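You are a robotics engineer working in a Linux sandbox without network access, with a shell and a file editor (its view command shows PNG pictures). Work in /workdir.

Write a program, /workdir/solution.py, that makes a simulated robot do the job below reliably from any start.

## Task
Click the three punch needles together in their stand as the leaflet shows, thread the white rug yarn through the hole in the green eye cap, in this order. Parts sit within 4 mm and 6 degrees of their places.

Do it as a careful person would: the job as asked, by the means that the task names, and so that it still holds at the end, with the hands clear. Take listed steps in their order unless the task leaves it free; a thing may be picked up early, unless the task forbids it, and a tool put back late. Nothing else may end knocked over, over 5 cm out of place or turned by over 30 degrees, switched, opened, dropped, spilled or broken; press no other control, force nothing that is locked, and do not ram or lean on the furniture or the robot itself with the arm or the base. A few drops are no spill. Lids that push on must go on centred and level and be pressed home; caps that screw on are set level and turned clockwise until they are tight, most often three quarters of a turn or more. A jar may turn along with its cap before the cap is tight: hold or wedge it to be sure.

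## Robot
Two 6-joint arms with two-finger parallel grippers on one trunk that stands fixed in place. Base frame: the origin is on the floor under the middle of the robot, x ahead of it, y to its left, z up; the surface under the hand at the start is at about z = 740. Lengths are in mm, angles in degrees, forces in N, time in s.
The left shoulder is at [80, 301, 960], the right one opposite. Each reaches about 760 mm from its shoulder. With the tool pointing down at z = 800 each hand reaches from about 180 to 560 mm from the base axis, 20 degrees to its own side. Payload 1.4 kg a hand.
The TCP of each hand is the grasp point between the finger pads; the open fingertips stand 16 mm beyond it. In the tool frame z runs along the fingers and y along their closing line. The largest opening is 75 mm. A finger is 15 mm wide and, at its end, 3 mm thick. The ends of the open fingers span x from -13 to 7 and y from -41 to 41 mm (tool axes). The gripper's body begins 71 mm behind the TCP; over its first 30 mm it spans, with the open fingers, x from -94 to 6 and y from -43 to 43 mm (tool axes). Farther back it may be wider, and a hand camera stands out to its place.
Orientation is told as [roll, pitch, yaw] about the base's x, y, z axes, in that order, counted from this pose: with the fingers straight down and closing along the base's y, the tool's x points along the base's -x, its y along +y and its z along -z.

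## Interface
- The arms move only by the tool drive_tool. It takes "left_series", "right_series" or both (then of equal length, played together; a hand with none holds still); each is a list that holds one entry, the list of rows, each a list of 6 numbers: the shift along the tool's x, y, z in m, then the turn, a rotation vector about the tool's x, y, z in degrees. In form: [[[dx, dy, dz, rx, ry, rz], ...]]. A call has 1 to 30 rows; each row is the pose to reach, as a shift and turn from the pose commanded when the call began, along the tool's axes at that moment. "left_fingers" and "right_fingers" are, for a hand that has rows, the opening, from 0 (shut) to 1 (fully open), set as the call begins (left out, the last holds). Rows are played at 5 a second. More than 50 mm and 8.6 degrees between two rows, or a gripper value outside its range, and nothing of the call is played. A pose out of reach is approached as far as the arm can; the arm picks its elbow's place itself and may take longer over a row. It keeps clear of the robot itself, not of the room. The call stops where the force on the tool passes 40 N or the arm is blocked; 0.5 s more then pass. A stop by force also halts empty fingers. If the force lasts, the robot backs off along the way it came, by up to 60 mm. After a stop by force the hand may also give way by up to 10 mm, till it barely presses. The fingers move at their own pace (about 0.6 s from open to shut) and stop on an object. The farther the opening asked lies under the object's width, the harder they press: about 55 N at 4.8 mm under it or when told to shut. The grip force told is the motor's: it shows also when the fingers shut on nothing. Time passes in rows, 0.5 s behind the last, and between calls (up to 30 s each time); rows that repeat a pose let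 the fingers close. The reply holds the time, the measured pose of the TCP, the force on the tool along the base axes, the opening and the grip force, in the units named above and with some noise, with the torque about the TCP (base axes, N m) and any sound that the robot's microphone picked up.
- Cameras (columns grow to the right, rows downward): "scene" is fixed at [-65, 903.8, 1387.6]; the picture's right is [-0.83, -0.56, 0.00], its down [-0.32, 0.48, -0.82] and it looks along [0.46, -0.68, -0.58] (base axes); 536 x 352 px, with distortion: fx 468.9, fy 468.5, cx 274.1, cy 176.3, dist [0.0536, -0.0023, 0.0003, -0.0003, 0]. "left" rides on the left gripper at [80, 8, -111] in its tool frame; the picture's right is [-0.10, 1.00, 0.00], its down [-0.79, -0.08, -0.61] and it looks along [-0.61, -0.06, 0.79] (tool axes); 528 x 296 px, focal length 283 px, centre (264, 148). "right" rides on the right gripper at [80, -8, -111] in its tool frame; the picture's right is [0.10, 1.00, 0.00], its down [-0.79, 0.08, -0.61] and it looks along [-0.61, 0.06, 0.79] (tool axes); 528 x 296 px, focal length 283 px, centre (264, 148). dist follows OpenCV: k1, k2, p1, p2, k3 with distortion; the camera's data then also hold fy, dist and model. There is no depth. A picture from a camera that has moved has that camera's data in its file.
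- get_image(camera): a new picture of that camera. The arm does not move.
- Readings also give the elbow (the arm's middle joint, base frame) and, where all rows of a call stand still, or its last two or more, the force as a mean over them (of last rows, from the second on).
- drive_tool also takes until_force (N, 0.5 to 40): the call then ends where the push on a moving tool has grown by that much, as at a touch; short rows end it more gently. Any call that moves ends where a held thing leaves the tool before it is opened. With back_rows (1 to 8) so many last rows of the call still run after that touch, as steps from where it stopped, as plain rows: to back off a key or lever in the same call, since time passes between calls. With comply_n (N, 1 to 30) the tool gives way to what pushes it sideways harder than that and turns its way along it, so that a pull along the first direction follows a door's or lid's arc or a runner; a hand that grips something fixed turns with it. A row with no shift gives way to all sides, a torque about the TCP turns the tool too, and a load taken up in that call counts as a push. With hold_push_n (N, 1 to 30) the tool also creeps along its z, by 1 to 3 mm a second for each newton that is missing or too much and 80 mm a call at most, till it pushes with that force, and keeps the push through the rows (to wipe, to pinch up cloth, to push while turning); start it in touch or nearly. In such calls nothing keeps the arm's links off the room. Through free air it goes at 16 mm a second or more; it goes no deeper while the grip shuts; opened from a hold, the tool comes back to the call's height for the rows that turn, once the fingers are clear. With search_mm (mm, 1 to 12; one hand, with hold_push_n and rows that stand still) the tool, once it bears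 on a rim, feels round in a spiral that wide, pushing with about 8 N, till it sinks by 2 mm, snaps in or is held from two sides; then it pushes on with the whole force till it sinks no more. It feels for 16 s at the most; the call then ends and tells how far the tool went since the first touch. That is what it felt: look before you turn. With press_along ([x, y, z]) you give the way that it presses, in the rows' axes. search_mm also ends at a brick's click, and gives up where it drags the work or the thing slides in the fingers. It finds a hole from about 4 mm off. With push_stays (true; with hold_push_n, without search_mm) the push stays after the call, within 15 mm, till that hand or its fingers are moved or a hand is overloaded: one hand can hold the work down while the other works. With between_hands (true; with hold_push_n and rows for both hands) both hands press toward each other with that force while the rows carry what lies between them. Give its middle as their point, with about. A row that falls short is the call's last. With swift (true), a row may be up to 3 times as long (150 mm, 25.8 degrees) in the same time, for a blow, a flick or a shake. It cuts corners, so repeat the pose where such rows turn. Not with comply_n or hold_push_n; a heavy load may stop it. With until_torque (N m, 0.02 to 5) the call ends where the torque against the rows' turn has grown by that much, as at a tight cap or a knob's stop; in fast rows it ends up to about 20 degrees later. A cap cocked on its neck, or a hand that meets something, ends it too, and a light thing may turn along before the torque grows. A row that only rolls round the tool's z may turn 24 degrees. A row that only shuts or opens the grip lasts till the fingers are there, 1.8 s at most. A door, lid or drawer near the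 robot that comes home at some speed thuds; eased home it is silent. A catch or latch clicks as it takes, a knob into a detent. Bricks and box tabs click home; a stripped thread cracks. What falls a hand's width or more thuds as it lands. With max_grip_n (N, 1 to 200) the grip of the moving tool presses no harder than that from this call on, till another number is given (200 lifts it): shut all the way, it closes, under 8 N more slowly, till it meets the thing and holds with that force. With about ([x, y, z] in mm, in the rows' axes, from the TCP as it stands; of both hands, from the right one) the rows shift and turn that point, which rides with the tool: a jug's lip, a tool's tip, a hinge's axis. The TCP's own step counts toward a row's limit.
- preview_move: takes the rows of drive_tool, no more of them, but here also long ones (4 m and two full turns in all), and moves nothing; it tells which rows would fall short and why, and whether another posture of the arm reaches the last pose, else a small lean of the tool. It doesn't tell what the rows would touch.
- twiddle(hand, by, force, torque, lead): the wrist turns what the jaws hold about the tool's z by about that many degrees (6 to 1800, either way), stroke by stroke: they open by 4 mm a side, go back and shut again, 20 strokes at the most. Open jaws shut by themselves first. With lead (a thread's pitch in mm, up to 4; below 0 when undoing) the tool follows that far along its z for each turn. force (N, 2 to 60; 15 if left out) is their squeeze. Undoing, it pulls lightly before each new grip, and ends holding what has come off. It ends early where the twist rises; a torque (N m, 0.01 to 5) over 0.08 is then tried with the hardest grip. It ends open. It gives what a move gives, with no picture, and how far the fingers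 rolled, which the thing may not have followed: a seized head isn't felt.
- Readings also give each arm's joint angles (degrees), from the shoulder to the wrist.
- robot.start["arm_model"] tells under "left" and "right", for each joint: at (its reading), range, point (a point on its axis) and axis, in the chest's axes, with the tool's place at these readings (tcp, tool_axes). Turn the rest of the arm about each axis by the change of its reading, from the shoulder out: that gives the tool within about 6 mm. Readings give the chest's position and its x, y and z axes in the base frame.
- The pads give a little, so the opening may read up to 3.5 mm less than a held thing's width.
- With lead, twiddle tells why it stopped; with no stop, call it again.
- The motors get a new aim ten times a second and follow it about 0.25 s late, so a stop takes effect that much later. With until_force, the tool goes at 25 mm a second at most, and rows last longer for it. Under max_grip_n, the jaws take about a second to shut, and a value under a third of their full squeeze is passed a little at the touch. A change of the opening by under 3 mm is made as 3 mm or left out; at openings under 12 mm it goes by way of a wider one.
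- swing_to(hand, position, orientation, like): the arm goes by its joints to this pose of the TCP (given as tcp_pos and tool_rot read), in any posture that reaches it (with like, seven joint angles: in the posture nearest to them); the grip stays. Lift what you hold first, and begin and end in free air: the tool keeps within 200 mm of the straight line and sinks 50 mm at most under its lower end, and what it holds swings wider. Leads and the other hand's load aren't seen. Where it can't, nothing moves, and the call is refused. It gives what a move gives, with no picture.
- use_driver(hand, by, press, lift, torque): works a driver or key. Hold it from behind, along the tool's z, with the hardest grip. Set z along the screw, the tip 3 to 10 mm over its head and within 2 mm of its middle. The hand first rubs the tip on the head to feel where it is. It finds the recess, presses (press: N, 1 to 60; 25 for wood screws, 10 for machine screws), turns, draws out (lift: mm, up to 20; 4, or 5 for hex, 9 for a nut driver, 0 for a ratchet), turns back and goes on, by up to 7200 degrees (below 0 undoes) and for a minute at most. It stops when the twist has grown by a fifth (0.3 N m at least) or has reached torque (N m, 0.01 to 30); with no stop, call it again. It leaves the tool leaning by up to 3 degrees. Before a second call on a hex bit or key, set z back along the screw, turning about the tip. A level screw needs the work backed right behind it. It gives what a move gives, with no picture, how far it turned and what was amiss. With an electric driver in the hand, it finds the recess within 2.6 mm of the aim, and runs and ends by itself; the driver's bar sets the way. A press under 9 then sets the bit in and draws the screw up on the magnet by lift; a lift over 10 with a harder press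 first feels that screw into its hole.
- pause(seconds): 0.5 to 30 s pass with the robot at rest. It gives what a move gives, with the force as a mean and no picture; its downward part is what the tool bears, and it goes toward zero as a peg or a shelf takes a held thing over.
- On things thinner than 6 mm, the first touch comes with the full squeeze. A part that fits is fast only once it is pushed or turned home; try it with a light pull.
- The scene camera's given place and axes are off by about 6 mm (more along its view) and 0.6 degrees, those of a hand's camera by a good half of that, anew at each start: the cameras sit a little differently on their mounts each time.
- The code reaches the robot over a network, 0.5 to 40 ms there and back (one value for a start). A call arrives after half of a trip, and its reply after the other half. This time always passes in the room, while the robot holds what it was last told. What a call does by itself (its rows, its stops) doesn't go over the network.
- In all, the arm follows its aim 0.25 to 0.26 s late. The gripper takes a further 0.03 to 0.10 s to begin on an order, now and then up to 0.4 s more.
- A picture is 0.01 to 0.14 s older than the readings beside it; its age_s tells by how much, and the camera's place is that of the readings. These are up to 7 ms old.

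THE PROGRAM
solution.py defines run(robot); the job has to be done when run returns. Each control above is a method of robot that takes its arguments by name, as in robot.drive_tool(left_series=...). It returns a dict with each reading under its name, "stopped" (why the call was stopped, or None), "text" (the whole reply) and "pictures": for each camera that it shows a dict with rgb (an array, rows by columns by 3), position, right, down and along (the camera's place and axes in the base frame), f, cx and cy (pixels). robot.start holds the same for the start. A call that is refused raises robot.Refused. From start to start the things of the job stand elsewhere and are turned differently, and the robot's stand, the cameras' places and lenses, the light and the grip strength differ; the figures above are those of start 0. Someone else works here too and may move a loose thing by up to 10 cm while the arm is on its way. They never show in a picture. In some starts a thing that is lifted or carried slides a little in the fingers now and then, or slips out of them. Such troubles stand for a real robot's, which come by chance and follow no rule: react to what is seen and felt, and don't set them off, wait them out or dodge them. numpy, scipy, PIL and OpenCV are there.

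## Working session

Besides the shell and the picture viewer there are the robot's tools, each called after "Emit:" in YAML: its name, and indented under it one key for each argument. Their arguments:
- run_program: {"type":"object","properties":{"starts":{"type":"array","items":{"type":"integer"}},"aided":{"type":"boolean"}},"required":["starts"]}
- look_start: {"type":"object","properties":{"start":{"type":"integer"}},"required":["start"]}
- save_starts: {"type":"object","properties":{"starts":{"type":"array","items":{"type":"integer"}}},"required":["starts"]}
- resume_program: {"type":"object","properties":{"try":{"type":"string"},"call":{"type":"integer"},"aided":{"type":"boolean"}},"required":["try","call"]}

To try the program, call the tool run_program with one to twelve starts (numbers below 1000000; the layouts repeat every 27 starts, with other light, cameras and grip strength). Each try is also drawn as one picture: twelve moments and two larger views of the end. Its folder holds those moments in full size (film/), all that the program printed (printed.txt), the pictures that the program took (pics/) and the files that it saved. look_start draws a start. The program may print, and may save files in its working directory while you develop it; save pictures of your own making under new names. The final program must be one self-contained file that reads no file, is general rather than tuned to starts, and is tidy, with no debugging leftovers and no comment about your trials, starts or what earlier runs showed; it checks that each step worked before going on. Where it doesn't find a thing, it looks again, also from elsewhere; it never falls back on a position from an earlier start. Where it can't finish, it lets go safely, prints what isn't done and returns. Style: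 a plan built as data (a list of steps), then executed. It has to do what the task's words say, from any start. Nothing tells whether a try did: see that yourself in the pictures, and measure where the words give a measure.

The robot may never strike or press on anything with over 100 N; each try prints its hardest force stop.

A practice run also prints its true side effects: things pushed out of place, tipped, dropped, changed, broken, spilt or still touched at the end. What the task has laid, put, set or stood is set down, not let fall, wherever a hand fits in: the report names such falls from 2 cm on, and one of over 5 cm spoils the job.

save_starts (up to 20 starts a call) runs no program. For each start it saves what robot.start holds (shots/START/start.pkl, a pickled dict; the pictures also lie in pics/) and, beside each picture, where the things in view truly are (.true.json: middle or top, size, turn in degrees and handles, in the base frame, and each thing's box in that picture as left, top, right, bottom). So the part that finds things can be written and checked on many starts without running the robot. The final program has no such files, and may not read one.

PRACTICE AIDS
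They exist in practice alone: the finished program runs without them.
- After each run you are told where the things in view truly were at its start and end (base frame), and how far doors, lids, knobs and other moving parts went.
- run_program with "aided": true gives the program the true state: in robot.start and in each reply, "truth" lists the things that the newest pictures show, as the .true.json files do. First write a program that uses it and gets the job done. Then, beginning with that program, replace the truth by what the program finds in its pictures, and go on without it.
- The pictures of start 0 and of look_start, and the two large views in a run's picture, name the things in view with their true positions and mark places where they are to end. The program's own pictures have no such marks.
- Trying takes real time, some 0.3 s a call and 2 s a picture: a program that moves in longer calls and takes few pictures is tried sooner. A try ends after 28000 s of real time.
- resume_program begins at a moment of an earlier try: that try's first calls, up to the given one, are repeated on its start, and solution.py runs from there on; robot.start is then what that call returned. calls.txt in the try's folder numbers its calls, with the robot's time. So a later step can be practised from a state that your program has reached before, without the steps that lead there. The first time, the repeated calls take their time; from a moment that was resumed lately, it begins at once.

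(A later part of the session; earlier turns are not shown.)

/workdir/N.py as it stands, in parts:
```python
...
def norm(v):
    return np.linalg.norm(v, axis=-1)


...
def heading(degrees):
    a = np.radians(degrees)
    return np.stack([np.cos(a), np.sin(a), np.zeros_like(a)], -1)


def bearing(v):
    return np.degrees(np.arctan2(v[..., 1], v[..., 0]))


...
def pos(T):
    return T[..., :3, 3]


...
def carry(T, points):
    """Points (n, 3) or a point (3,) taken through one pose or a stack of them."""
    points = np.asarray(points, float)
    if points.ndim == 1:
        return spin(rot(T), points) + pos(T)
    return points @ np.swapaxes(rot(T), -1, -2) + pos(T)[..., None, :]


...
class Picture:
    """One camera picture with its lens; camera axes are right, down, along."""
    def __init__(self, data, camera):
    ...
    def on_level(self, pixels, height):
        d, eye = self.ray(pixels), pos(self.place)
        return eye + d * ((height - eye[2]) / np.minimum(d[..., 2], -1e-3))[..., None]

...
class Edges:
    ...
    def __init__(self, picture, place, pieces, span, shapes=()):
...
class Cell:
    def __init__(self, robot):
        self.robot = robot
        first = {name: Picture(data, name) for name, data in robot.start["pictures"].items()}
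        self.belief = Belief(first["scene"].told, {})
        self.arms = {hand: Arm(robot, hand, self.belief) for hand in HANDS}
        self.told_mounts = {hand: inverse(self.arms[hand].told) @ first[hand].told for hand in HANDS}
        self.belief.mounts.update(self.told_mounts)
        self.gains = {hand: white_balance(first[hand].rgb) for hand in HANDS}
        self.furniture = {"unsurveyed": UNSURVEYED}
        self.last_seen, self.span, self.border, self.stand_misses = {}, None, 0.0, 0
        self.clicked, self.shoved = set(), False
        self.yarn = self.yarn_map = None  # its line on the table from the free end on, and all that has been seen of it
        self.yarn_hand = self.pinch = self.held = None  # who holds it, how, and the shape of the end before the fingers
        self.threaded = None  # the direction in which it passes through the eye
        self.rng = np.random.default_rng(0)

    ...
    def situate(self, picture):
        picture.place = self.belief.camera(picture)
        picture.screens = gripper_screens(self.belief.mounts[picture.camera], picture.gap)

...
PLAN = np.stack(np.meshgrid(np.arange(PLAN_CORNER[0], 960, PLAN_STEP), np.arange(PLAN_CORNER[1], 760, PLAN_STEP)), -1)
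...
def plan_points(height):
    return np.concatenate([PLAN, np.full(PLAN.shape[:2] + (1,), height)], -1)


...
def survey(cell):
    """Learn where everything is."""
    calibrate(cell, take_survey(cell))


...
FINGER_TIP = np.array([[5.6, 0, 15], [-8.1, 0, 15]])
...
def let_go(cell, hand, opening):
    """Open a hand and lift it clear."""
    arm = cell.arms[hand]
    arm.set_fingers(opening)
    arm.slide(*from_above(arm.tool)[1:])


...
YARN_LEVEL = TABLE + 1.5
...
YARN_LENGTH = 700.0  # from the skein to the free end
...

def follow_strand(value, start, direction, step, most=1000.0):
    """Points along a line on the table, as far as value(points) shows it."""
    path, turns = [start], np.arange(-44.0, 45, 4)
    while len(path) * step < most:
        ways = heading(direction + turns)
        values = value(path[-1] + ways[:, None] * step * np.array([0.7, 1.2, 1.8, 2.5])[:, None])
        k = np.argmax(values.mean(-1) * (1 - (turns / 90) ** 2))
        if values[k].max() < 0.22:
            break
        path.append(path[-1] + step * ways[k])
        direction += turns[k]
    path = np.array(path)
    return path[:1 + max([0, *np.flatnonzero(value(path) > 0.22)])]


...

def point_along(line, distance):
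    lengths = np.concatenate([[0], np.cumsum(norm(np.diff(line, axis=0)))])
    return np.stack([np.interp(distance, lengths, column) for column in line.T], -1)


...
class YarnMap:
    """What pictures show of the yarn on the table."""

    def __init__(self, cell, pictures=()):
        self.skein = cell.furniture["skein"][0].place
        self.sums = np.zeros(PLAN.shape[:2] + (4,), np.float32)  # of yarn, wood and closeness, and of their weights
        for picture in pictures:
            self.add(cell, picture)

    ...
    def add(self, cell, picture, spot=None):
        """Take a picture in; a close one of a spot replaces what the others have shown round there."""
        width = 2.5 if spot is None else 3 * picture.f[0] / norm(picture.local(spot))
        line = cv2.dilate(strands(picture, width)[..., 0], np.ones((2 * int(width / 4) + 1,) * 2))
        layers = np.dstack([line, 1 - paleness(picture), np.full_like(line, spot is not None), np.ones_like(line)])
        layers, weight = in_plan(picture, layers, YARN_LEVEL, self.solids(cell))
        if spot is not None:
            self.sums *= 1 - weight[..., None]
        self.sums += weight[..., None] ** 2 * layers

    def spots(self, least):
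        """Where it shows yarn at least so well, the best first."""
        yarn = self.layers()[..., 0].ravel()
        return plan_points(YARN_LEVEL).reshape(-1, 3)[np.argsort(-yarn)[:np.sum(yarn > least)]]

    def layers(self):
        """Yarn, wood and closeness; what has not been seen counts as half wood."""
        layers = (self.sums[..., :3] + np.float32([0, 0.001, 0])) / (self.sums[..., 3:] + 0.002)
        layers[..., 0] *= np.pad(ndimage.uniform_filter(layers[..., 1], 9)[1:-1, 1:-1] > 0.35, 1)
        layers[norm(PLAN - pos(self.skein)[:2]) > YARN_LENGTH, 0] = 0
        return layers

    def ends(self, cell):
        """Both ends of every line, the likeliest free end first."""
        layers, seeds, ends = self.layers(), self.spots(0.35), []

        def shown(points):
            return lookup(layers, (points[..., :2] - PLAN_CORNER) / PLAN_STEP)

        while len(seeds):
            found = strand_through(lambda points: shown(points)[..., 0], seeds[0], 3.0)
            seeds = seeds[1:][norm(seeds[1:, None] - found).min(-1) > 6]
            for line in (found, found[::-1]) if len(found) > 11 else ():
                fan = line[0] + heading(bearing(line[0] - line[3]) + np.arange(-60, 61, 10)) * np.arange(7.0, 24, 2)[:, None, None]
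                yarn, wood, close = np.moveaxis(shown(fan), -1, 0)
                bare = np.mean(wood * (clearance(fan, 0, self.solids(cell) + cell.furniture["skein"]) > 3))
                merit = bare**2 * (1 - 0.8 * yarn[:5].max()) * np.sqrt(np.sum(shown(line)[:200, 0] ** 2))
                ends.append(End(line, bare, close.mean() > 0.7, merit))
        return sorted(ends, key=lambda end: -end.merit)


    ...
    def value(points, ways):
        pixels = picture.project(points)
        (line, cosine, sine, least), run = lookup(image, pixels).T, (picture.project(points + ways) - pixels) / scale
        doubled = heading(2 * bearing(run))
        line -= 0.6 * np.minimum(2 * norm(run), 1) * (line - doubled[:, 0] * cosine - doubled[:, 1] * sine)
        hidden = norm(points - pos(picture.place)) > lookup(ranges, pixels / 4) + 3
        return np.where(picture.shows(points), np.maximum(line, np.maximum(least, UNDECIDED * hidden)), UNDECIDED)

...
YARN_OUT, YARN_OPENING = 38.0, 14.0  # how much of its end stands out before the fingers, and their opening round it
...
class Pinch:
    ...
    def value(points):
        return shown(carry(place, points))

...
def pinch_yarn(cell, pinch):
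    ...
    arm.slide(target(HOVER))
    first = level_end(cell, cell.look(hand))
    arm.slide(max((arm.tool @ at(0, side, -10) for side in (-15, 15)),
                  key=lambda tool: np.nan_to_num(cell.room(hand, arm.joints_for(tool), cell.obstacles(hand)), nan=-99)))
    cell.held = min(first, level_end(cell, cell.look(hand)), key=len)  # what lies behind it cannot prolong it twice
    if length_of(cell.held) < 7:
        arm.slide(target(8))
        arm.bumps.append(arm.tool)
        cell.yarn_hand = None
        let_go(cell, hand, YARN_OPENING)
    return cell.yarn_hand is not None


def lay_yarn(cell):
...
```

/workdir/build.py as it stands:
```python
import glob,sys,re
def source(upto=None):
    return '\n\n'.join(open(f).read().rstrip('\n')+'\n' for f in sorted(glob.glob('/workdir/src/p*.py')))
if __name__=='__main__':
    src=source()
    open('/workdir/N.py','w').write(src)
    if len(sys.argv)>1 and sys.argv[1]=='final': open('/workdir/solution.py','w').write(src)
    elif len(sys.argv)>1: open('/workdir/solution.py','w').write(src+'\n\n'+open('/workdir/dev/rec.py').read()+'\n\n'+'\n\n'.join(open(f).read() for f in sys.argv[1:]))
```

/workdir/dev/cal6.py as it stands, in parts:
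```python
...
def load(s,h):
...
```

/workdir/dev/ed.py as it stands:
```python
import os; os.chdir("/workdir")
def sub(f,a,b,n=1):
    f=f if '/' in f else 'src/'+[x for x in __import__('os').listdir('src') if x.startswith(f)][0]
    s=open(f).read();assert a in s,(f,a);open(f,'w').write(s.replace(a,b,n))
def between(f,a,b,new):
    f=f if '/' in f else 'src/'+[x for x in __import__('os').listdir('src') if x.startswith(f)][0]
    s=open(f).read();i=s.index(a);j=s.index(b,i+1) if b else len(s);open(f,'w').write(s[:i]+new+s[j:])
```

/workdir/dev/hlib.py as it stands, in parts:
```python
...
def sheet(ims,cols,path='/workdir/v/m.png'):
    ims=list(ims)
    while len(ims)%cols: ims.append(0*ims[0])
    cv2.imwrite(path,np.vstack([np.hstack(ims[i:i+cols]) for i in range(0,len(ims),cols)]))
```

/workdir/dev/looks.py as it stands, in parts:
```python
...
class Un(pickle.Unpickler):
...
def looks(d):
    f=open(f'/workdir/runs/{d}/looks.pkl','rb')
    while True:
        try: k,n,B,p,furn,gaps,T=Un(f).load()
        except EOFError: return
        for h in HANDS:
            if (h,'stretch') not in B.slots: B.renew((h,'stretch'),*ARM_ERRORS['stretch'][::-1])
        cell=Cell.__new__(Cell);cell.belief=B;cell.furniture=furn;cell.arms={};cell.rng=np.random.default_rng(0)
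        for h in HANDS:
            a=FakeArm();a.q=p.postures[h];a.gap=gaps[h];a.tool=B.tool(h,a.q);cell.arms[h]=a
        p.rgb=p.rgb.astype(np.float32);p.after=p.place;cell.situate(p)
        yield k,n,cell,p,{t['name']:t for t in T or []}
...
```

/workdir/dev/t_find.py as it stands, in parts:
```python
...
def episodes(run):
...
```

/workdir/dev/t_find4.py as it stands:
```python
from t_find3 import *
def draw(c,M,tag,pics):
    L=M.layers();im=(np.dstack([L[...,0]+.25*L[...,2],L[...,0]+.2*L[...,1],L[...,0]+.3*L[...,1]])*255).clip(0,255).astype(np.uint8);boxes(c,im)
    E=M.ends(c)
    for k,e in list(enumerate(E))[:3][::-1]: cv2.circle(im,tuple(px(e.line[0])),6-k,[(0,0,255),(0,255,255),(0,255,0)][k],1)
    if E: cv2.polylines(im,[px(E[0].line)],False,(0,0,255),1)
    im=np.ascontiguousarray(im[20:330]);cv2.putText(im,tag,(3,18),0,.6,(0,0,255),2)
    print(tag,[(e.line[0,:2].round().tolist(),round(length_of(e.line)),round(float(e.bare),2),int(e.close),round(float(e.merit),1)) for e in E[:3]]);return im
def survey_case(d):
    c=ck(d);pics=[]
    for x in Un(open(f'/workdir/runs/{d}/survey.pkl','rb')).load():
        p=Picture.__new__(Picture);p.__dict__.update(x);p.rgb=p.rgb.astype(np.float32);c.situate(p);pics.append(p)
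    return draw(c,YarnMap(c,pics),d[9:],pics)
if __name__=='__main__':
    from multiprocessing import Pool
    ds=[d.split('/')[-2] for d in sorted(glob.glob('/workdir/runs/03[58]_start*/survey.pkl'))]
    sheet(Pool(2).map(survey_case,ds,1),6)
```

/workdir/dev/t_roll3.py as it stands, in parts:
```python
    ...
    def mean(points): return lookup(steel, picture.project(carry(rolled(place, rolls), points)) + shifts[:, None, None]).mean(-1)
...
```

View /workdir/v/m.png

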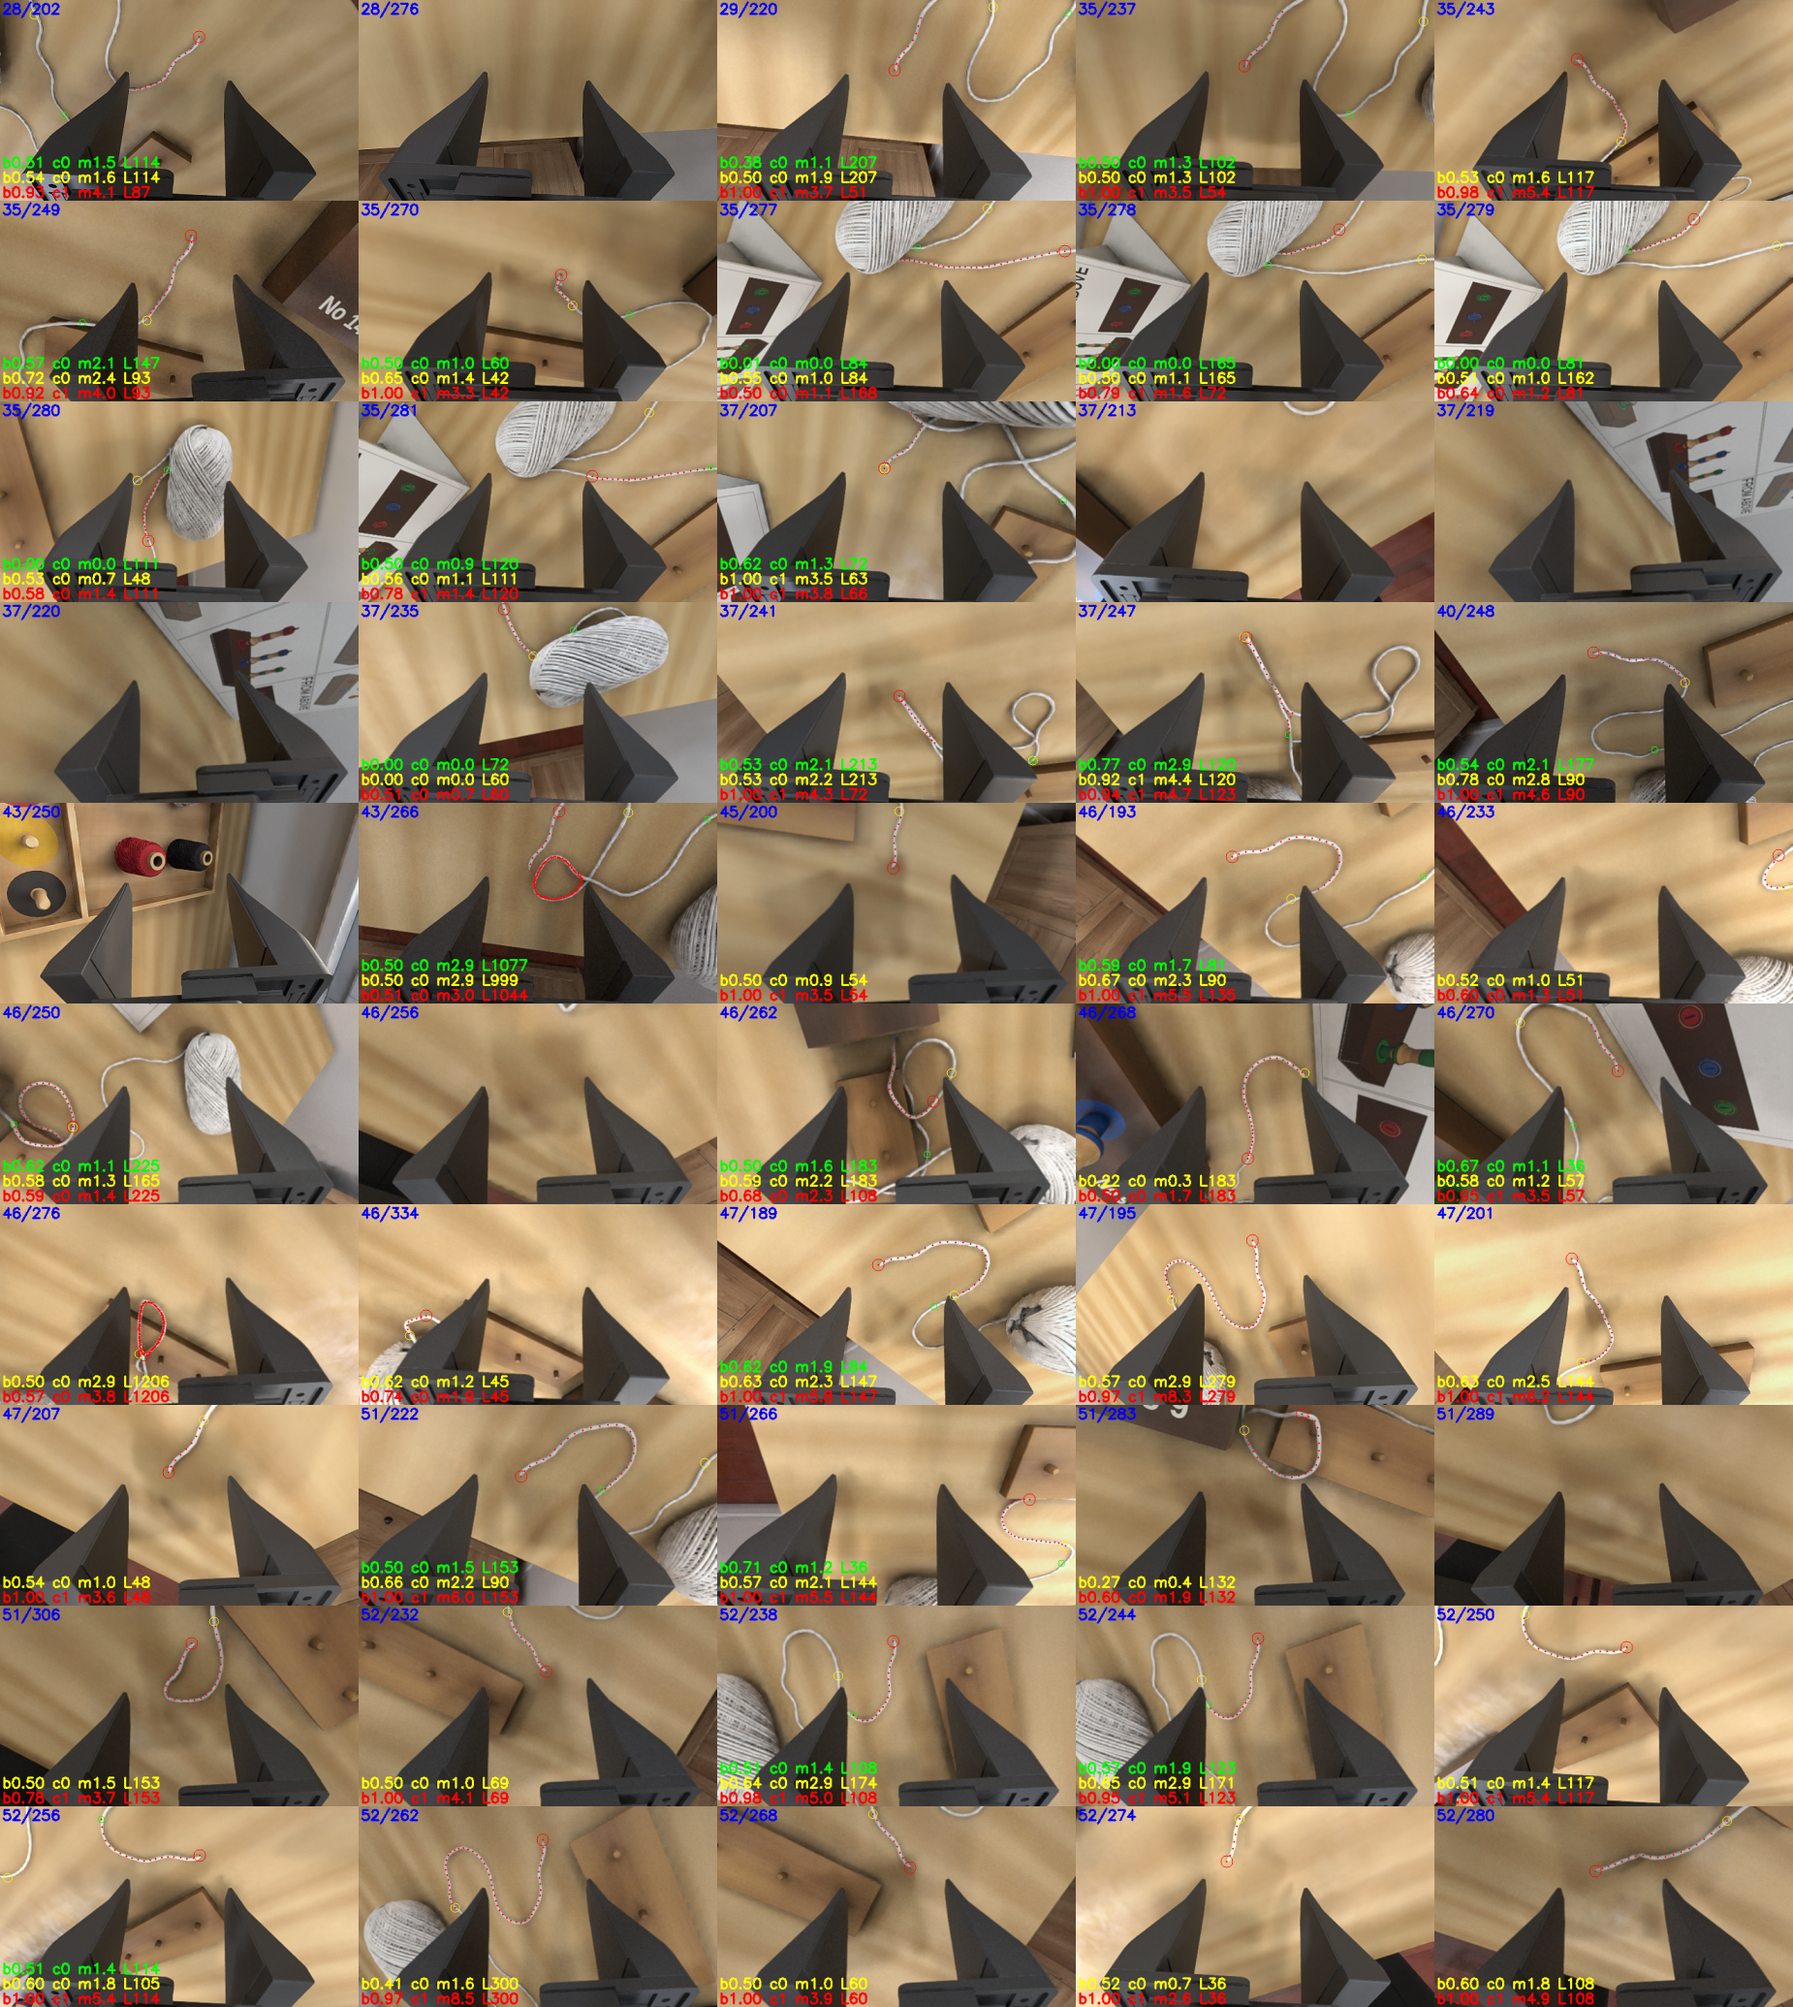

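```bash
cd /workdir; cat > /tmp/e.py <<'E'
import sys
sys.path.insert(0,'/workdir/dev')
from ed import *
between('pb','def follow_strand(','def point_along(','''def follow_strand(value, start, direction, step, most=YARN_LENGTH, before=()):
    """Points along a line on the table, as far as value(points) shows it or until it joins itself or the points before it."""
    path, turns = [start], np.arange(-44.0, 45, 4)
    while len(path) * step < most:
        ways = heading(direction + turns)
        values = value(path[-1] + ways[:, None] * step * np.array([0.7, 1.2, 1.8, 2.5])[:, None])
        k = np.argmax(values.mean(-1) * (1 - (turns / 90) ** 2))
        if values[k].max() < 0.22:
            break
        path.append(path[-1] + step * ways[k])
        direction += turns[k]
        if len(path) > 12 and norm(np.array(path[-8:])[:, None] - [*before, *path[:-12]]).min(-1).max() < 0.8 * step:
            del path[-8:]
            break
    path = np.array(path)
    return path[:1 + max([0, *np.flatnonzero(value(path) > 0.22)])]


def strand_through(value, seed, step, origin):
    """The whole line that passes through a point; the half that sets out toward an origin is traced first."""
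    directions = bearing(origin - seed) + np.arange(-90, 90, 10)
    probes = seed + heading(directions)[:, None] * step * np.linspace(-3, 3, 9)[:, None]
    direction = directions[value(probes).mean(-1).argmax()]
    first = follow_strand(value, seed, direction, step)[:0:-1]
    return np.vstack([first, follow_strand(value, seed, direction + 180, step, before=first)])


''')
sub('pb','''    def __init__(self, cell, pictures=()):
        self.skein = cell.furniture["skein"][0].place
''','''    def __init__(self, cell, pictures=()):
        self.skein = cell.furniture["skein"][0].place
''')
sub('pb','''            self.sums *= 1 - weight[..., None]
''','''            layers[norm(PLAN - spot[:2]) > 70, 2] = 0
            self.sums *= 1 - weight[..., None]
''')
sub('pb','''        """Where it shows yarn at least so well, the best first."""
        yarn = self.layers()[..., 0].ravel()
        return plan_points(YARN_LEVEL).reshape(-1, 3)[np.argsort(-yarn)[:np.sum(yarn > least)]]
''','''        """Where it shows yarn at least so well, the nearest to the skein first."""
        spots = plan_points(YARN_LEVEL)[self.layers()[..., 0] > least]
        return spots[np.argsort(norm(spots - pos(self.skein)))]
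''')
sub('pb','self.spots(0.35), []','self.spots(0.45), []')
sub('pb','seeds[0], 3.0)','seeds[0], 3.0, pos(self.skein))')
sub('pb','close.mean() > 0.7, merit','close[:4].min() > 0.6, merit')
sub('pb','''                merit = bare**2''','''                bare *= cell.yarn_fold is None or norm(line[0] - cell.yarn_fold) > 20
                merit = bare**2''')
sub('p7','''        self.yarn_hand = self.pinch''','''        self.yarn_fold = None  # where it was last let go: what looks like an end there is a fold
        self.yarn_hand = self.pinch''')
sub('pc','''    cell.yarn_hand = None
    let_go(cell, hand, YARN_OPENING)


def fit''','''    cell.yarn_hand, cell.yarn_fold = None, carry(places[best], FINGER_TIP.mean(0))
    let_go(cell, hand, YARN_OPENING)


def fit''')
sub('dev/looks.py',"cell.arms={};","cell.arms={};cell.yarn_fold=None;")
sub('dev/t_find4.py',"c=ck(d);pics=[]","c=ck(d);c.yarn_fold=None;pics=[]")
E
python3 /tmp/e.py; export OMP_NUM_THREADS=1 OPENBLAS_NUM_THREADS=1; python3 build.py; cd dev; cat > t_find6.py <<'E'
from t_find4 import *
from t_find import episodes
def one(a):
    d,k0=a;c0=ck(d);c0.yarn_fold=None;pics=[]
    for x in Un(open(f'/workdir/runs/{d}/survey.pkl','rb')).load():
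        p=Picture.__new__(Picture);p.__dict__.update(x);p.rgb=p.rgb.astype(np.float32);c0.situate(p);pics.append(p)
    M=YarnMap(c0,pics);a=draw(c0,M,d[9:],pics)
    for k,n,c,p,T in looks(d):
        if k==k0:
            p.place=p.after;spot=p.on_level(np.array([[264.,148-70]]),YARN_LEVEL)[0];M.add(c,p,spot);b=draw(c,M,f'+{k}',pics)
    sys.stdout.flush();return cv2.resize(np.hstack([a[:200,50:240],b[:200,50:240]]),None,fx=1.6,fy=1.6)
if __name__=='__main__':
    from multiprocessing import Pool
    todo={}
    for e in episodes('038'): todo.setdefault(e[0],e[1][-1])
    sheet(Pool(2).map(one,list(todo.items()),1),3)
E
time timeout 550 python3 t_find6.py
```

```text
29 [([555.0, -291.0], 696, 1.0, 0, 8.8), ([749.0, -115.0], 696, 0.54, 0, 2.4), ([781.0, -147.0], 42, 0.66, 0, 0.4)]
+220 [([558.0, -291.0], 699, 1.0, 1, 10.3), ([749.0, -115.0], 699, 0.54, 0, 2.7), ([781.0, -147.0], 42, 0.66, 0, 0.4)]
28 [([580.0, -193.0], 729, 1.0, 0, 8.0), ([762.0, -10.0], 729, 0.61, 0, 2.6), ([643.0, 529.0], 36, 1.0, 0, 2.3)]
+202 [([577.0, -191.0], 729, 1.0, 1, 8.9), ([762.0, -10.0], 729, 0.61, 0, 3.1), ([643.0, 529.0], 36, 1.0, 0, 2.3)]
37 [([668.0, -279.0], 111, 1.0, 0, 3.2), ([667.0, -280.0], 90, 1.0, 0, 2.8), ([629.0, -339.0], 432, 0.13, 0, 0.0)]
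+207 [([523.0, -251.0], 240, 0.95, 0, 4.6), ([667.0, -277.0], 90, 1.0, 1, 3.9), ([503.0, -267.0], 168, 0.9, 0, 3.0)]
35 [([497.0, -197.0], 717, 1.0, 0, 9.1), ([751.0, -114.0], 717, 0.68, 0, 3.6), ([752.0, -135.0], 33, 0.54, 0, 0.3)]
+237 [([495.0, -199.0], 720, 1.0, 1, 10.4), ([751.0, -114.0], 720, 0.68, 0, 4.0), ([752.0, -135.0], 33, 0.54, 0, 0.3)]
40 [([455.0, -224.0], 714, 1.0, 0, 8.0), ([688.0, -85.0], 714, 0.64, 0, 2.9), ([658.0, -88.0], 36, 0.39, 0, 0.2)]
+248 [([457.0, -224.0], 714, 1.0, 1, 10.0), ([688.0, -85.0], 714, 0.64, 0, 3.6), ([658.0, -88.0], 36, 0.39, 0, 0.2)]
43 [([468.0, -335.0], 510, 0.88, 0, 2.8), ([658.0, -258.0], 510, 0.08, 0, 0.0)]
+266 [([474.0, -342.0], 522, 0.88, 1, 2.4), ([656.0, -257.0], 522, 0.09, 0, 0.1)]
45 [([487.0, -145.0], 303, 1.0, 0, 5.7), ([689.0, 32.0], 303, 0.26, 0, 0.4), ([688.0, 32.0], 282, 0.26, 0, 0.4)]
+200 [([490.0, -145.0], 300, 1.0, 1, 6.1), ([689.0, 32.0], 300, 0.26, 0, 0.4), ([688.0, 32.0], 282, 0.26, 0, 0.4)]
46 [([418.0, -191.0], 648, 1.0, 0, 8.4), ([653.0, -13.0], 648, 0.0, 0, 0.0)]
+193 [([412.0, -194.0], 657, 1.0, 1, 10.3), ([478.0, -180.0], 489, 0.88, 0, 2.4), ([653.0, -13.0], 489, 0.0, 0, 0.0)]
47 [([478.0, -139.0], 342, 0.99, 0, 6.5), ([706.0, -11.0], 45, 0.75, 0, 1.1), ([185.0, 90.0], 33, 0.89, 0, 1.1)]
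+189 [([478.0, -141.0], 360, 1.0, 1, 8.5), ([629.0, -83.0], 360, 0.77, 0, 4.6), ([706.0, -11.0], 45, 0.75, 0, 1.1)]
51 [([433.0, -245.0], 666, 0.63, 0, 3.3), ([654.0, -161.0], 666, 0.08, 0, 0.0)]
+222 [([417.0, -289.0], 711, 1.0, 1, 9.8), ([654.0, -161.0], 711, 0.09, 0, 0.1)]
52 [([530.0, -45.0], 483, 1.0, 0, 7.2), ([215.0, -237.0], 42, 0.89, 0, 0.8), ([210.0, -268.0], 42, 0.67, 0, 0.5)]
+232 [([530.0, -45.0], 483, 1.0, 1, 7.9), ([637.0, 145.0], 483, 0.51, 0, 2.1), ([648.0, 173.0], 66, 0.66, 0, 1.1)]
real	1m23.425s
user	2m28.852s
sys	0m2.540s
```

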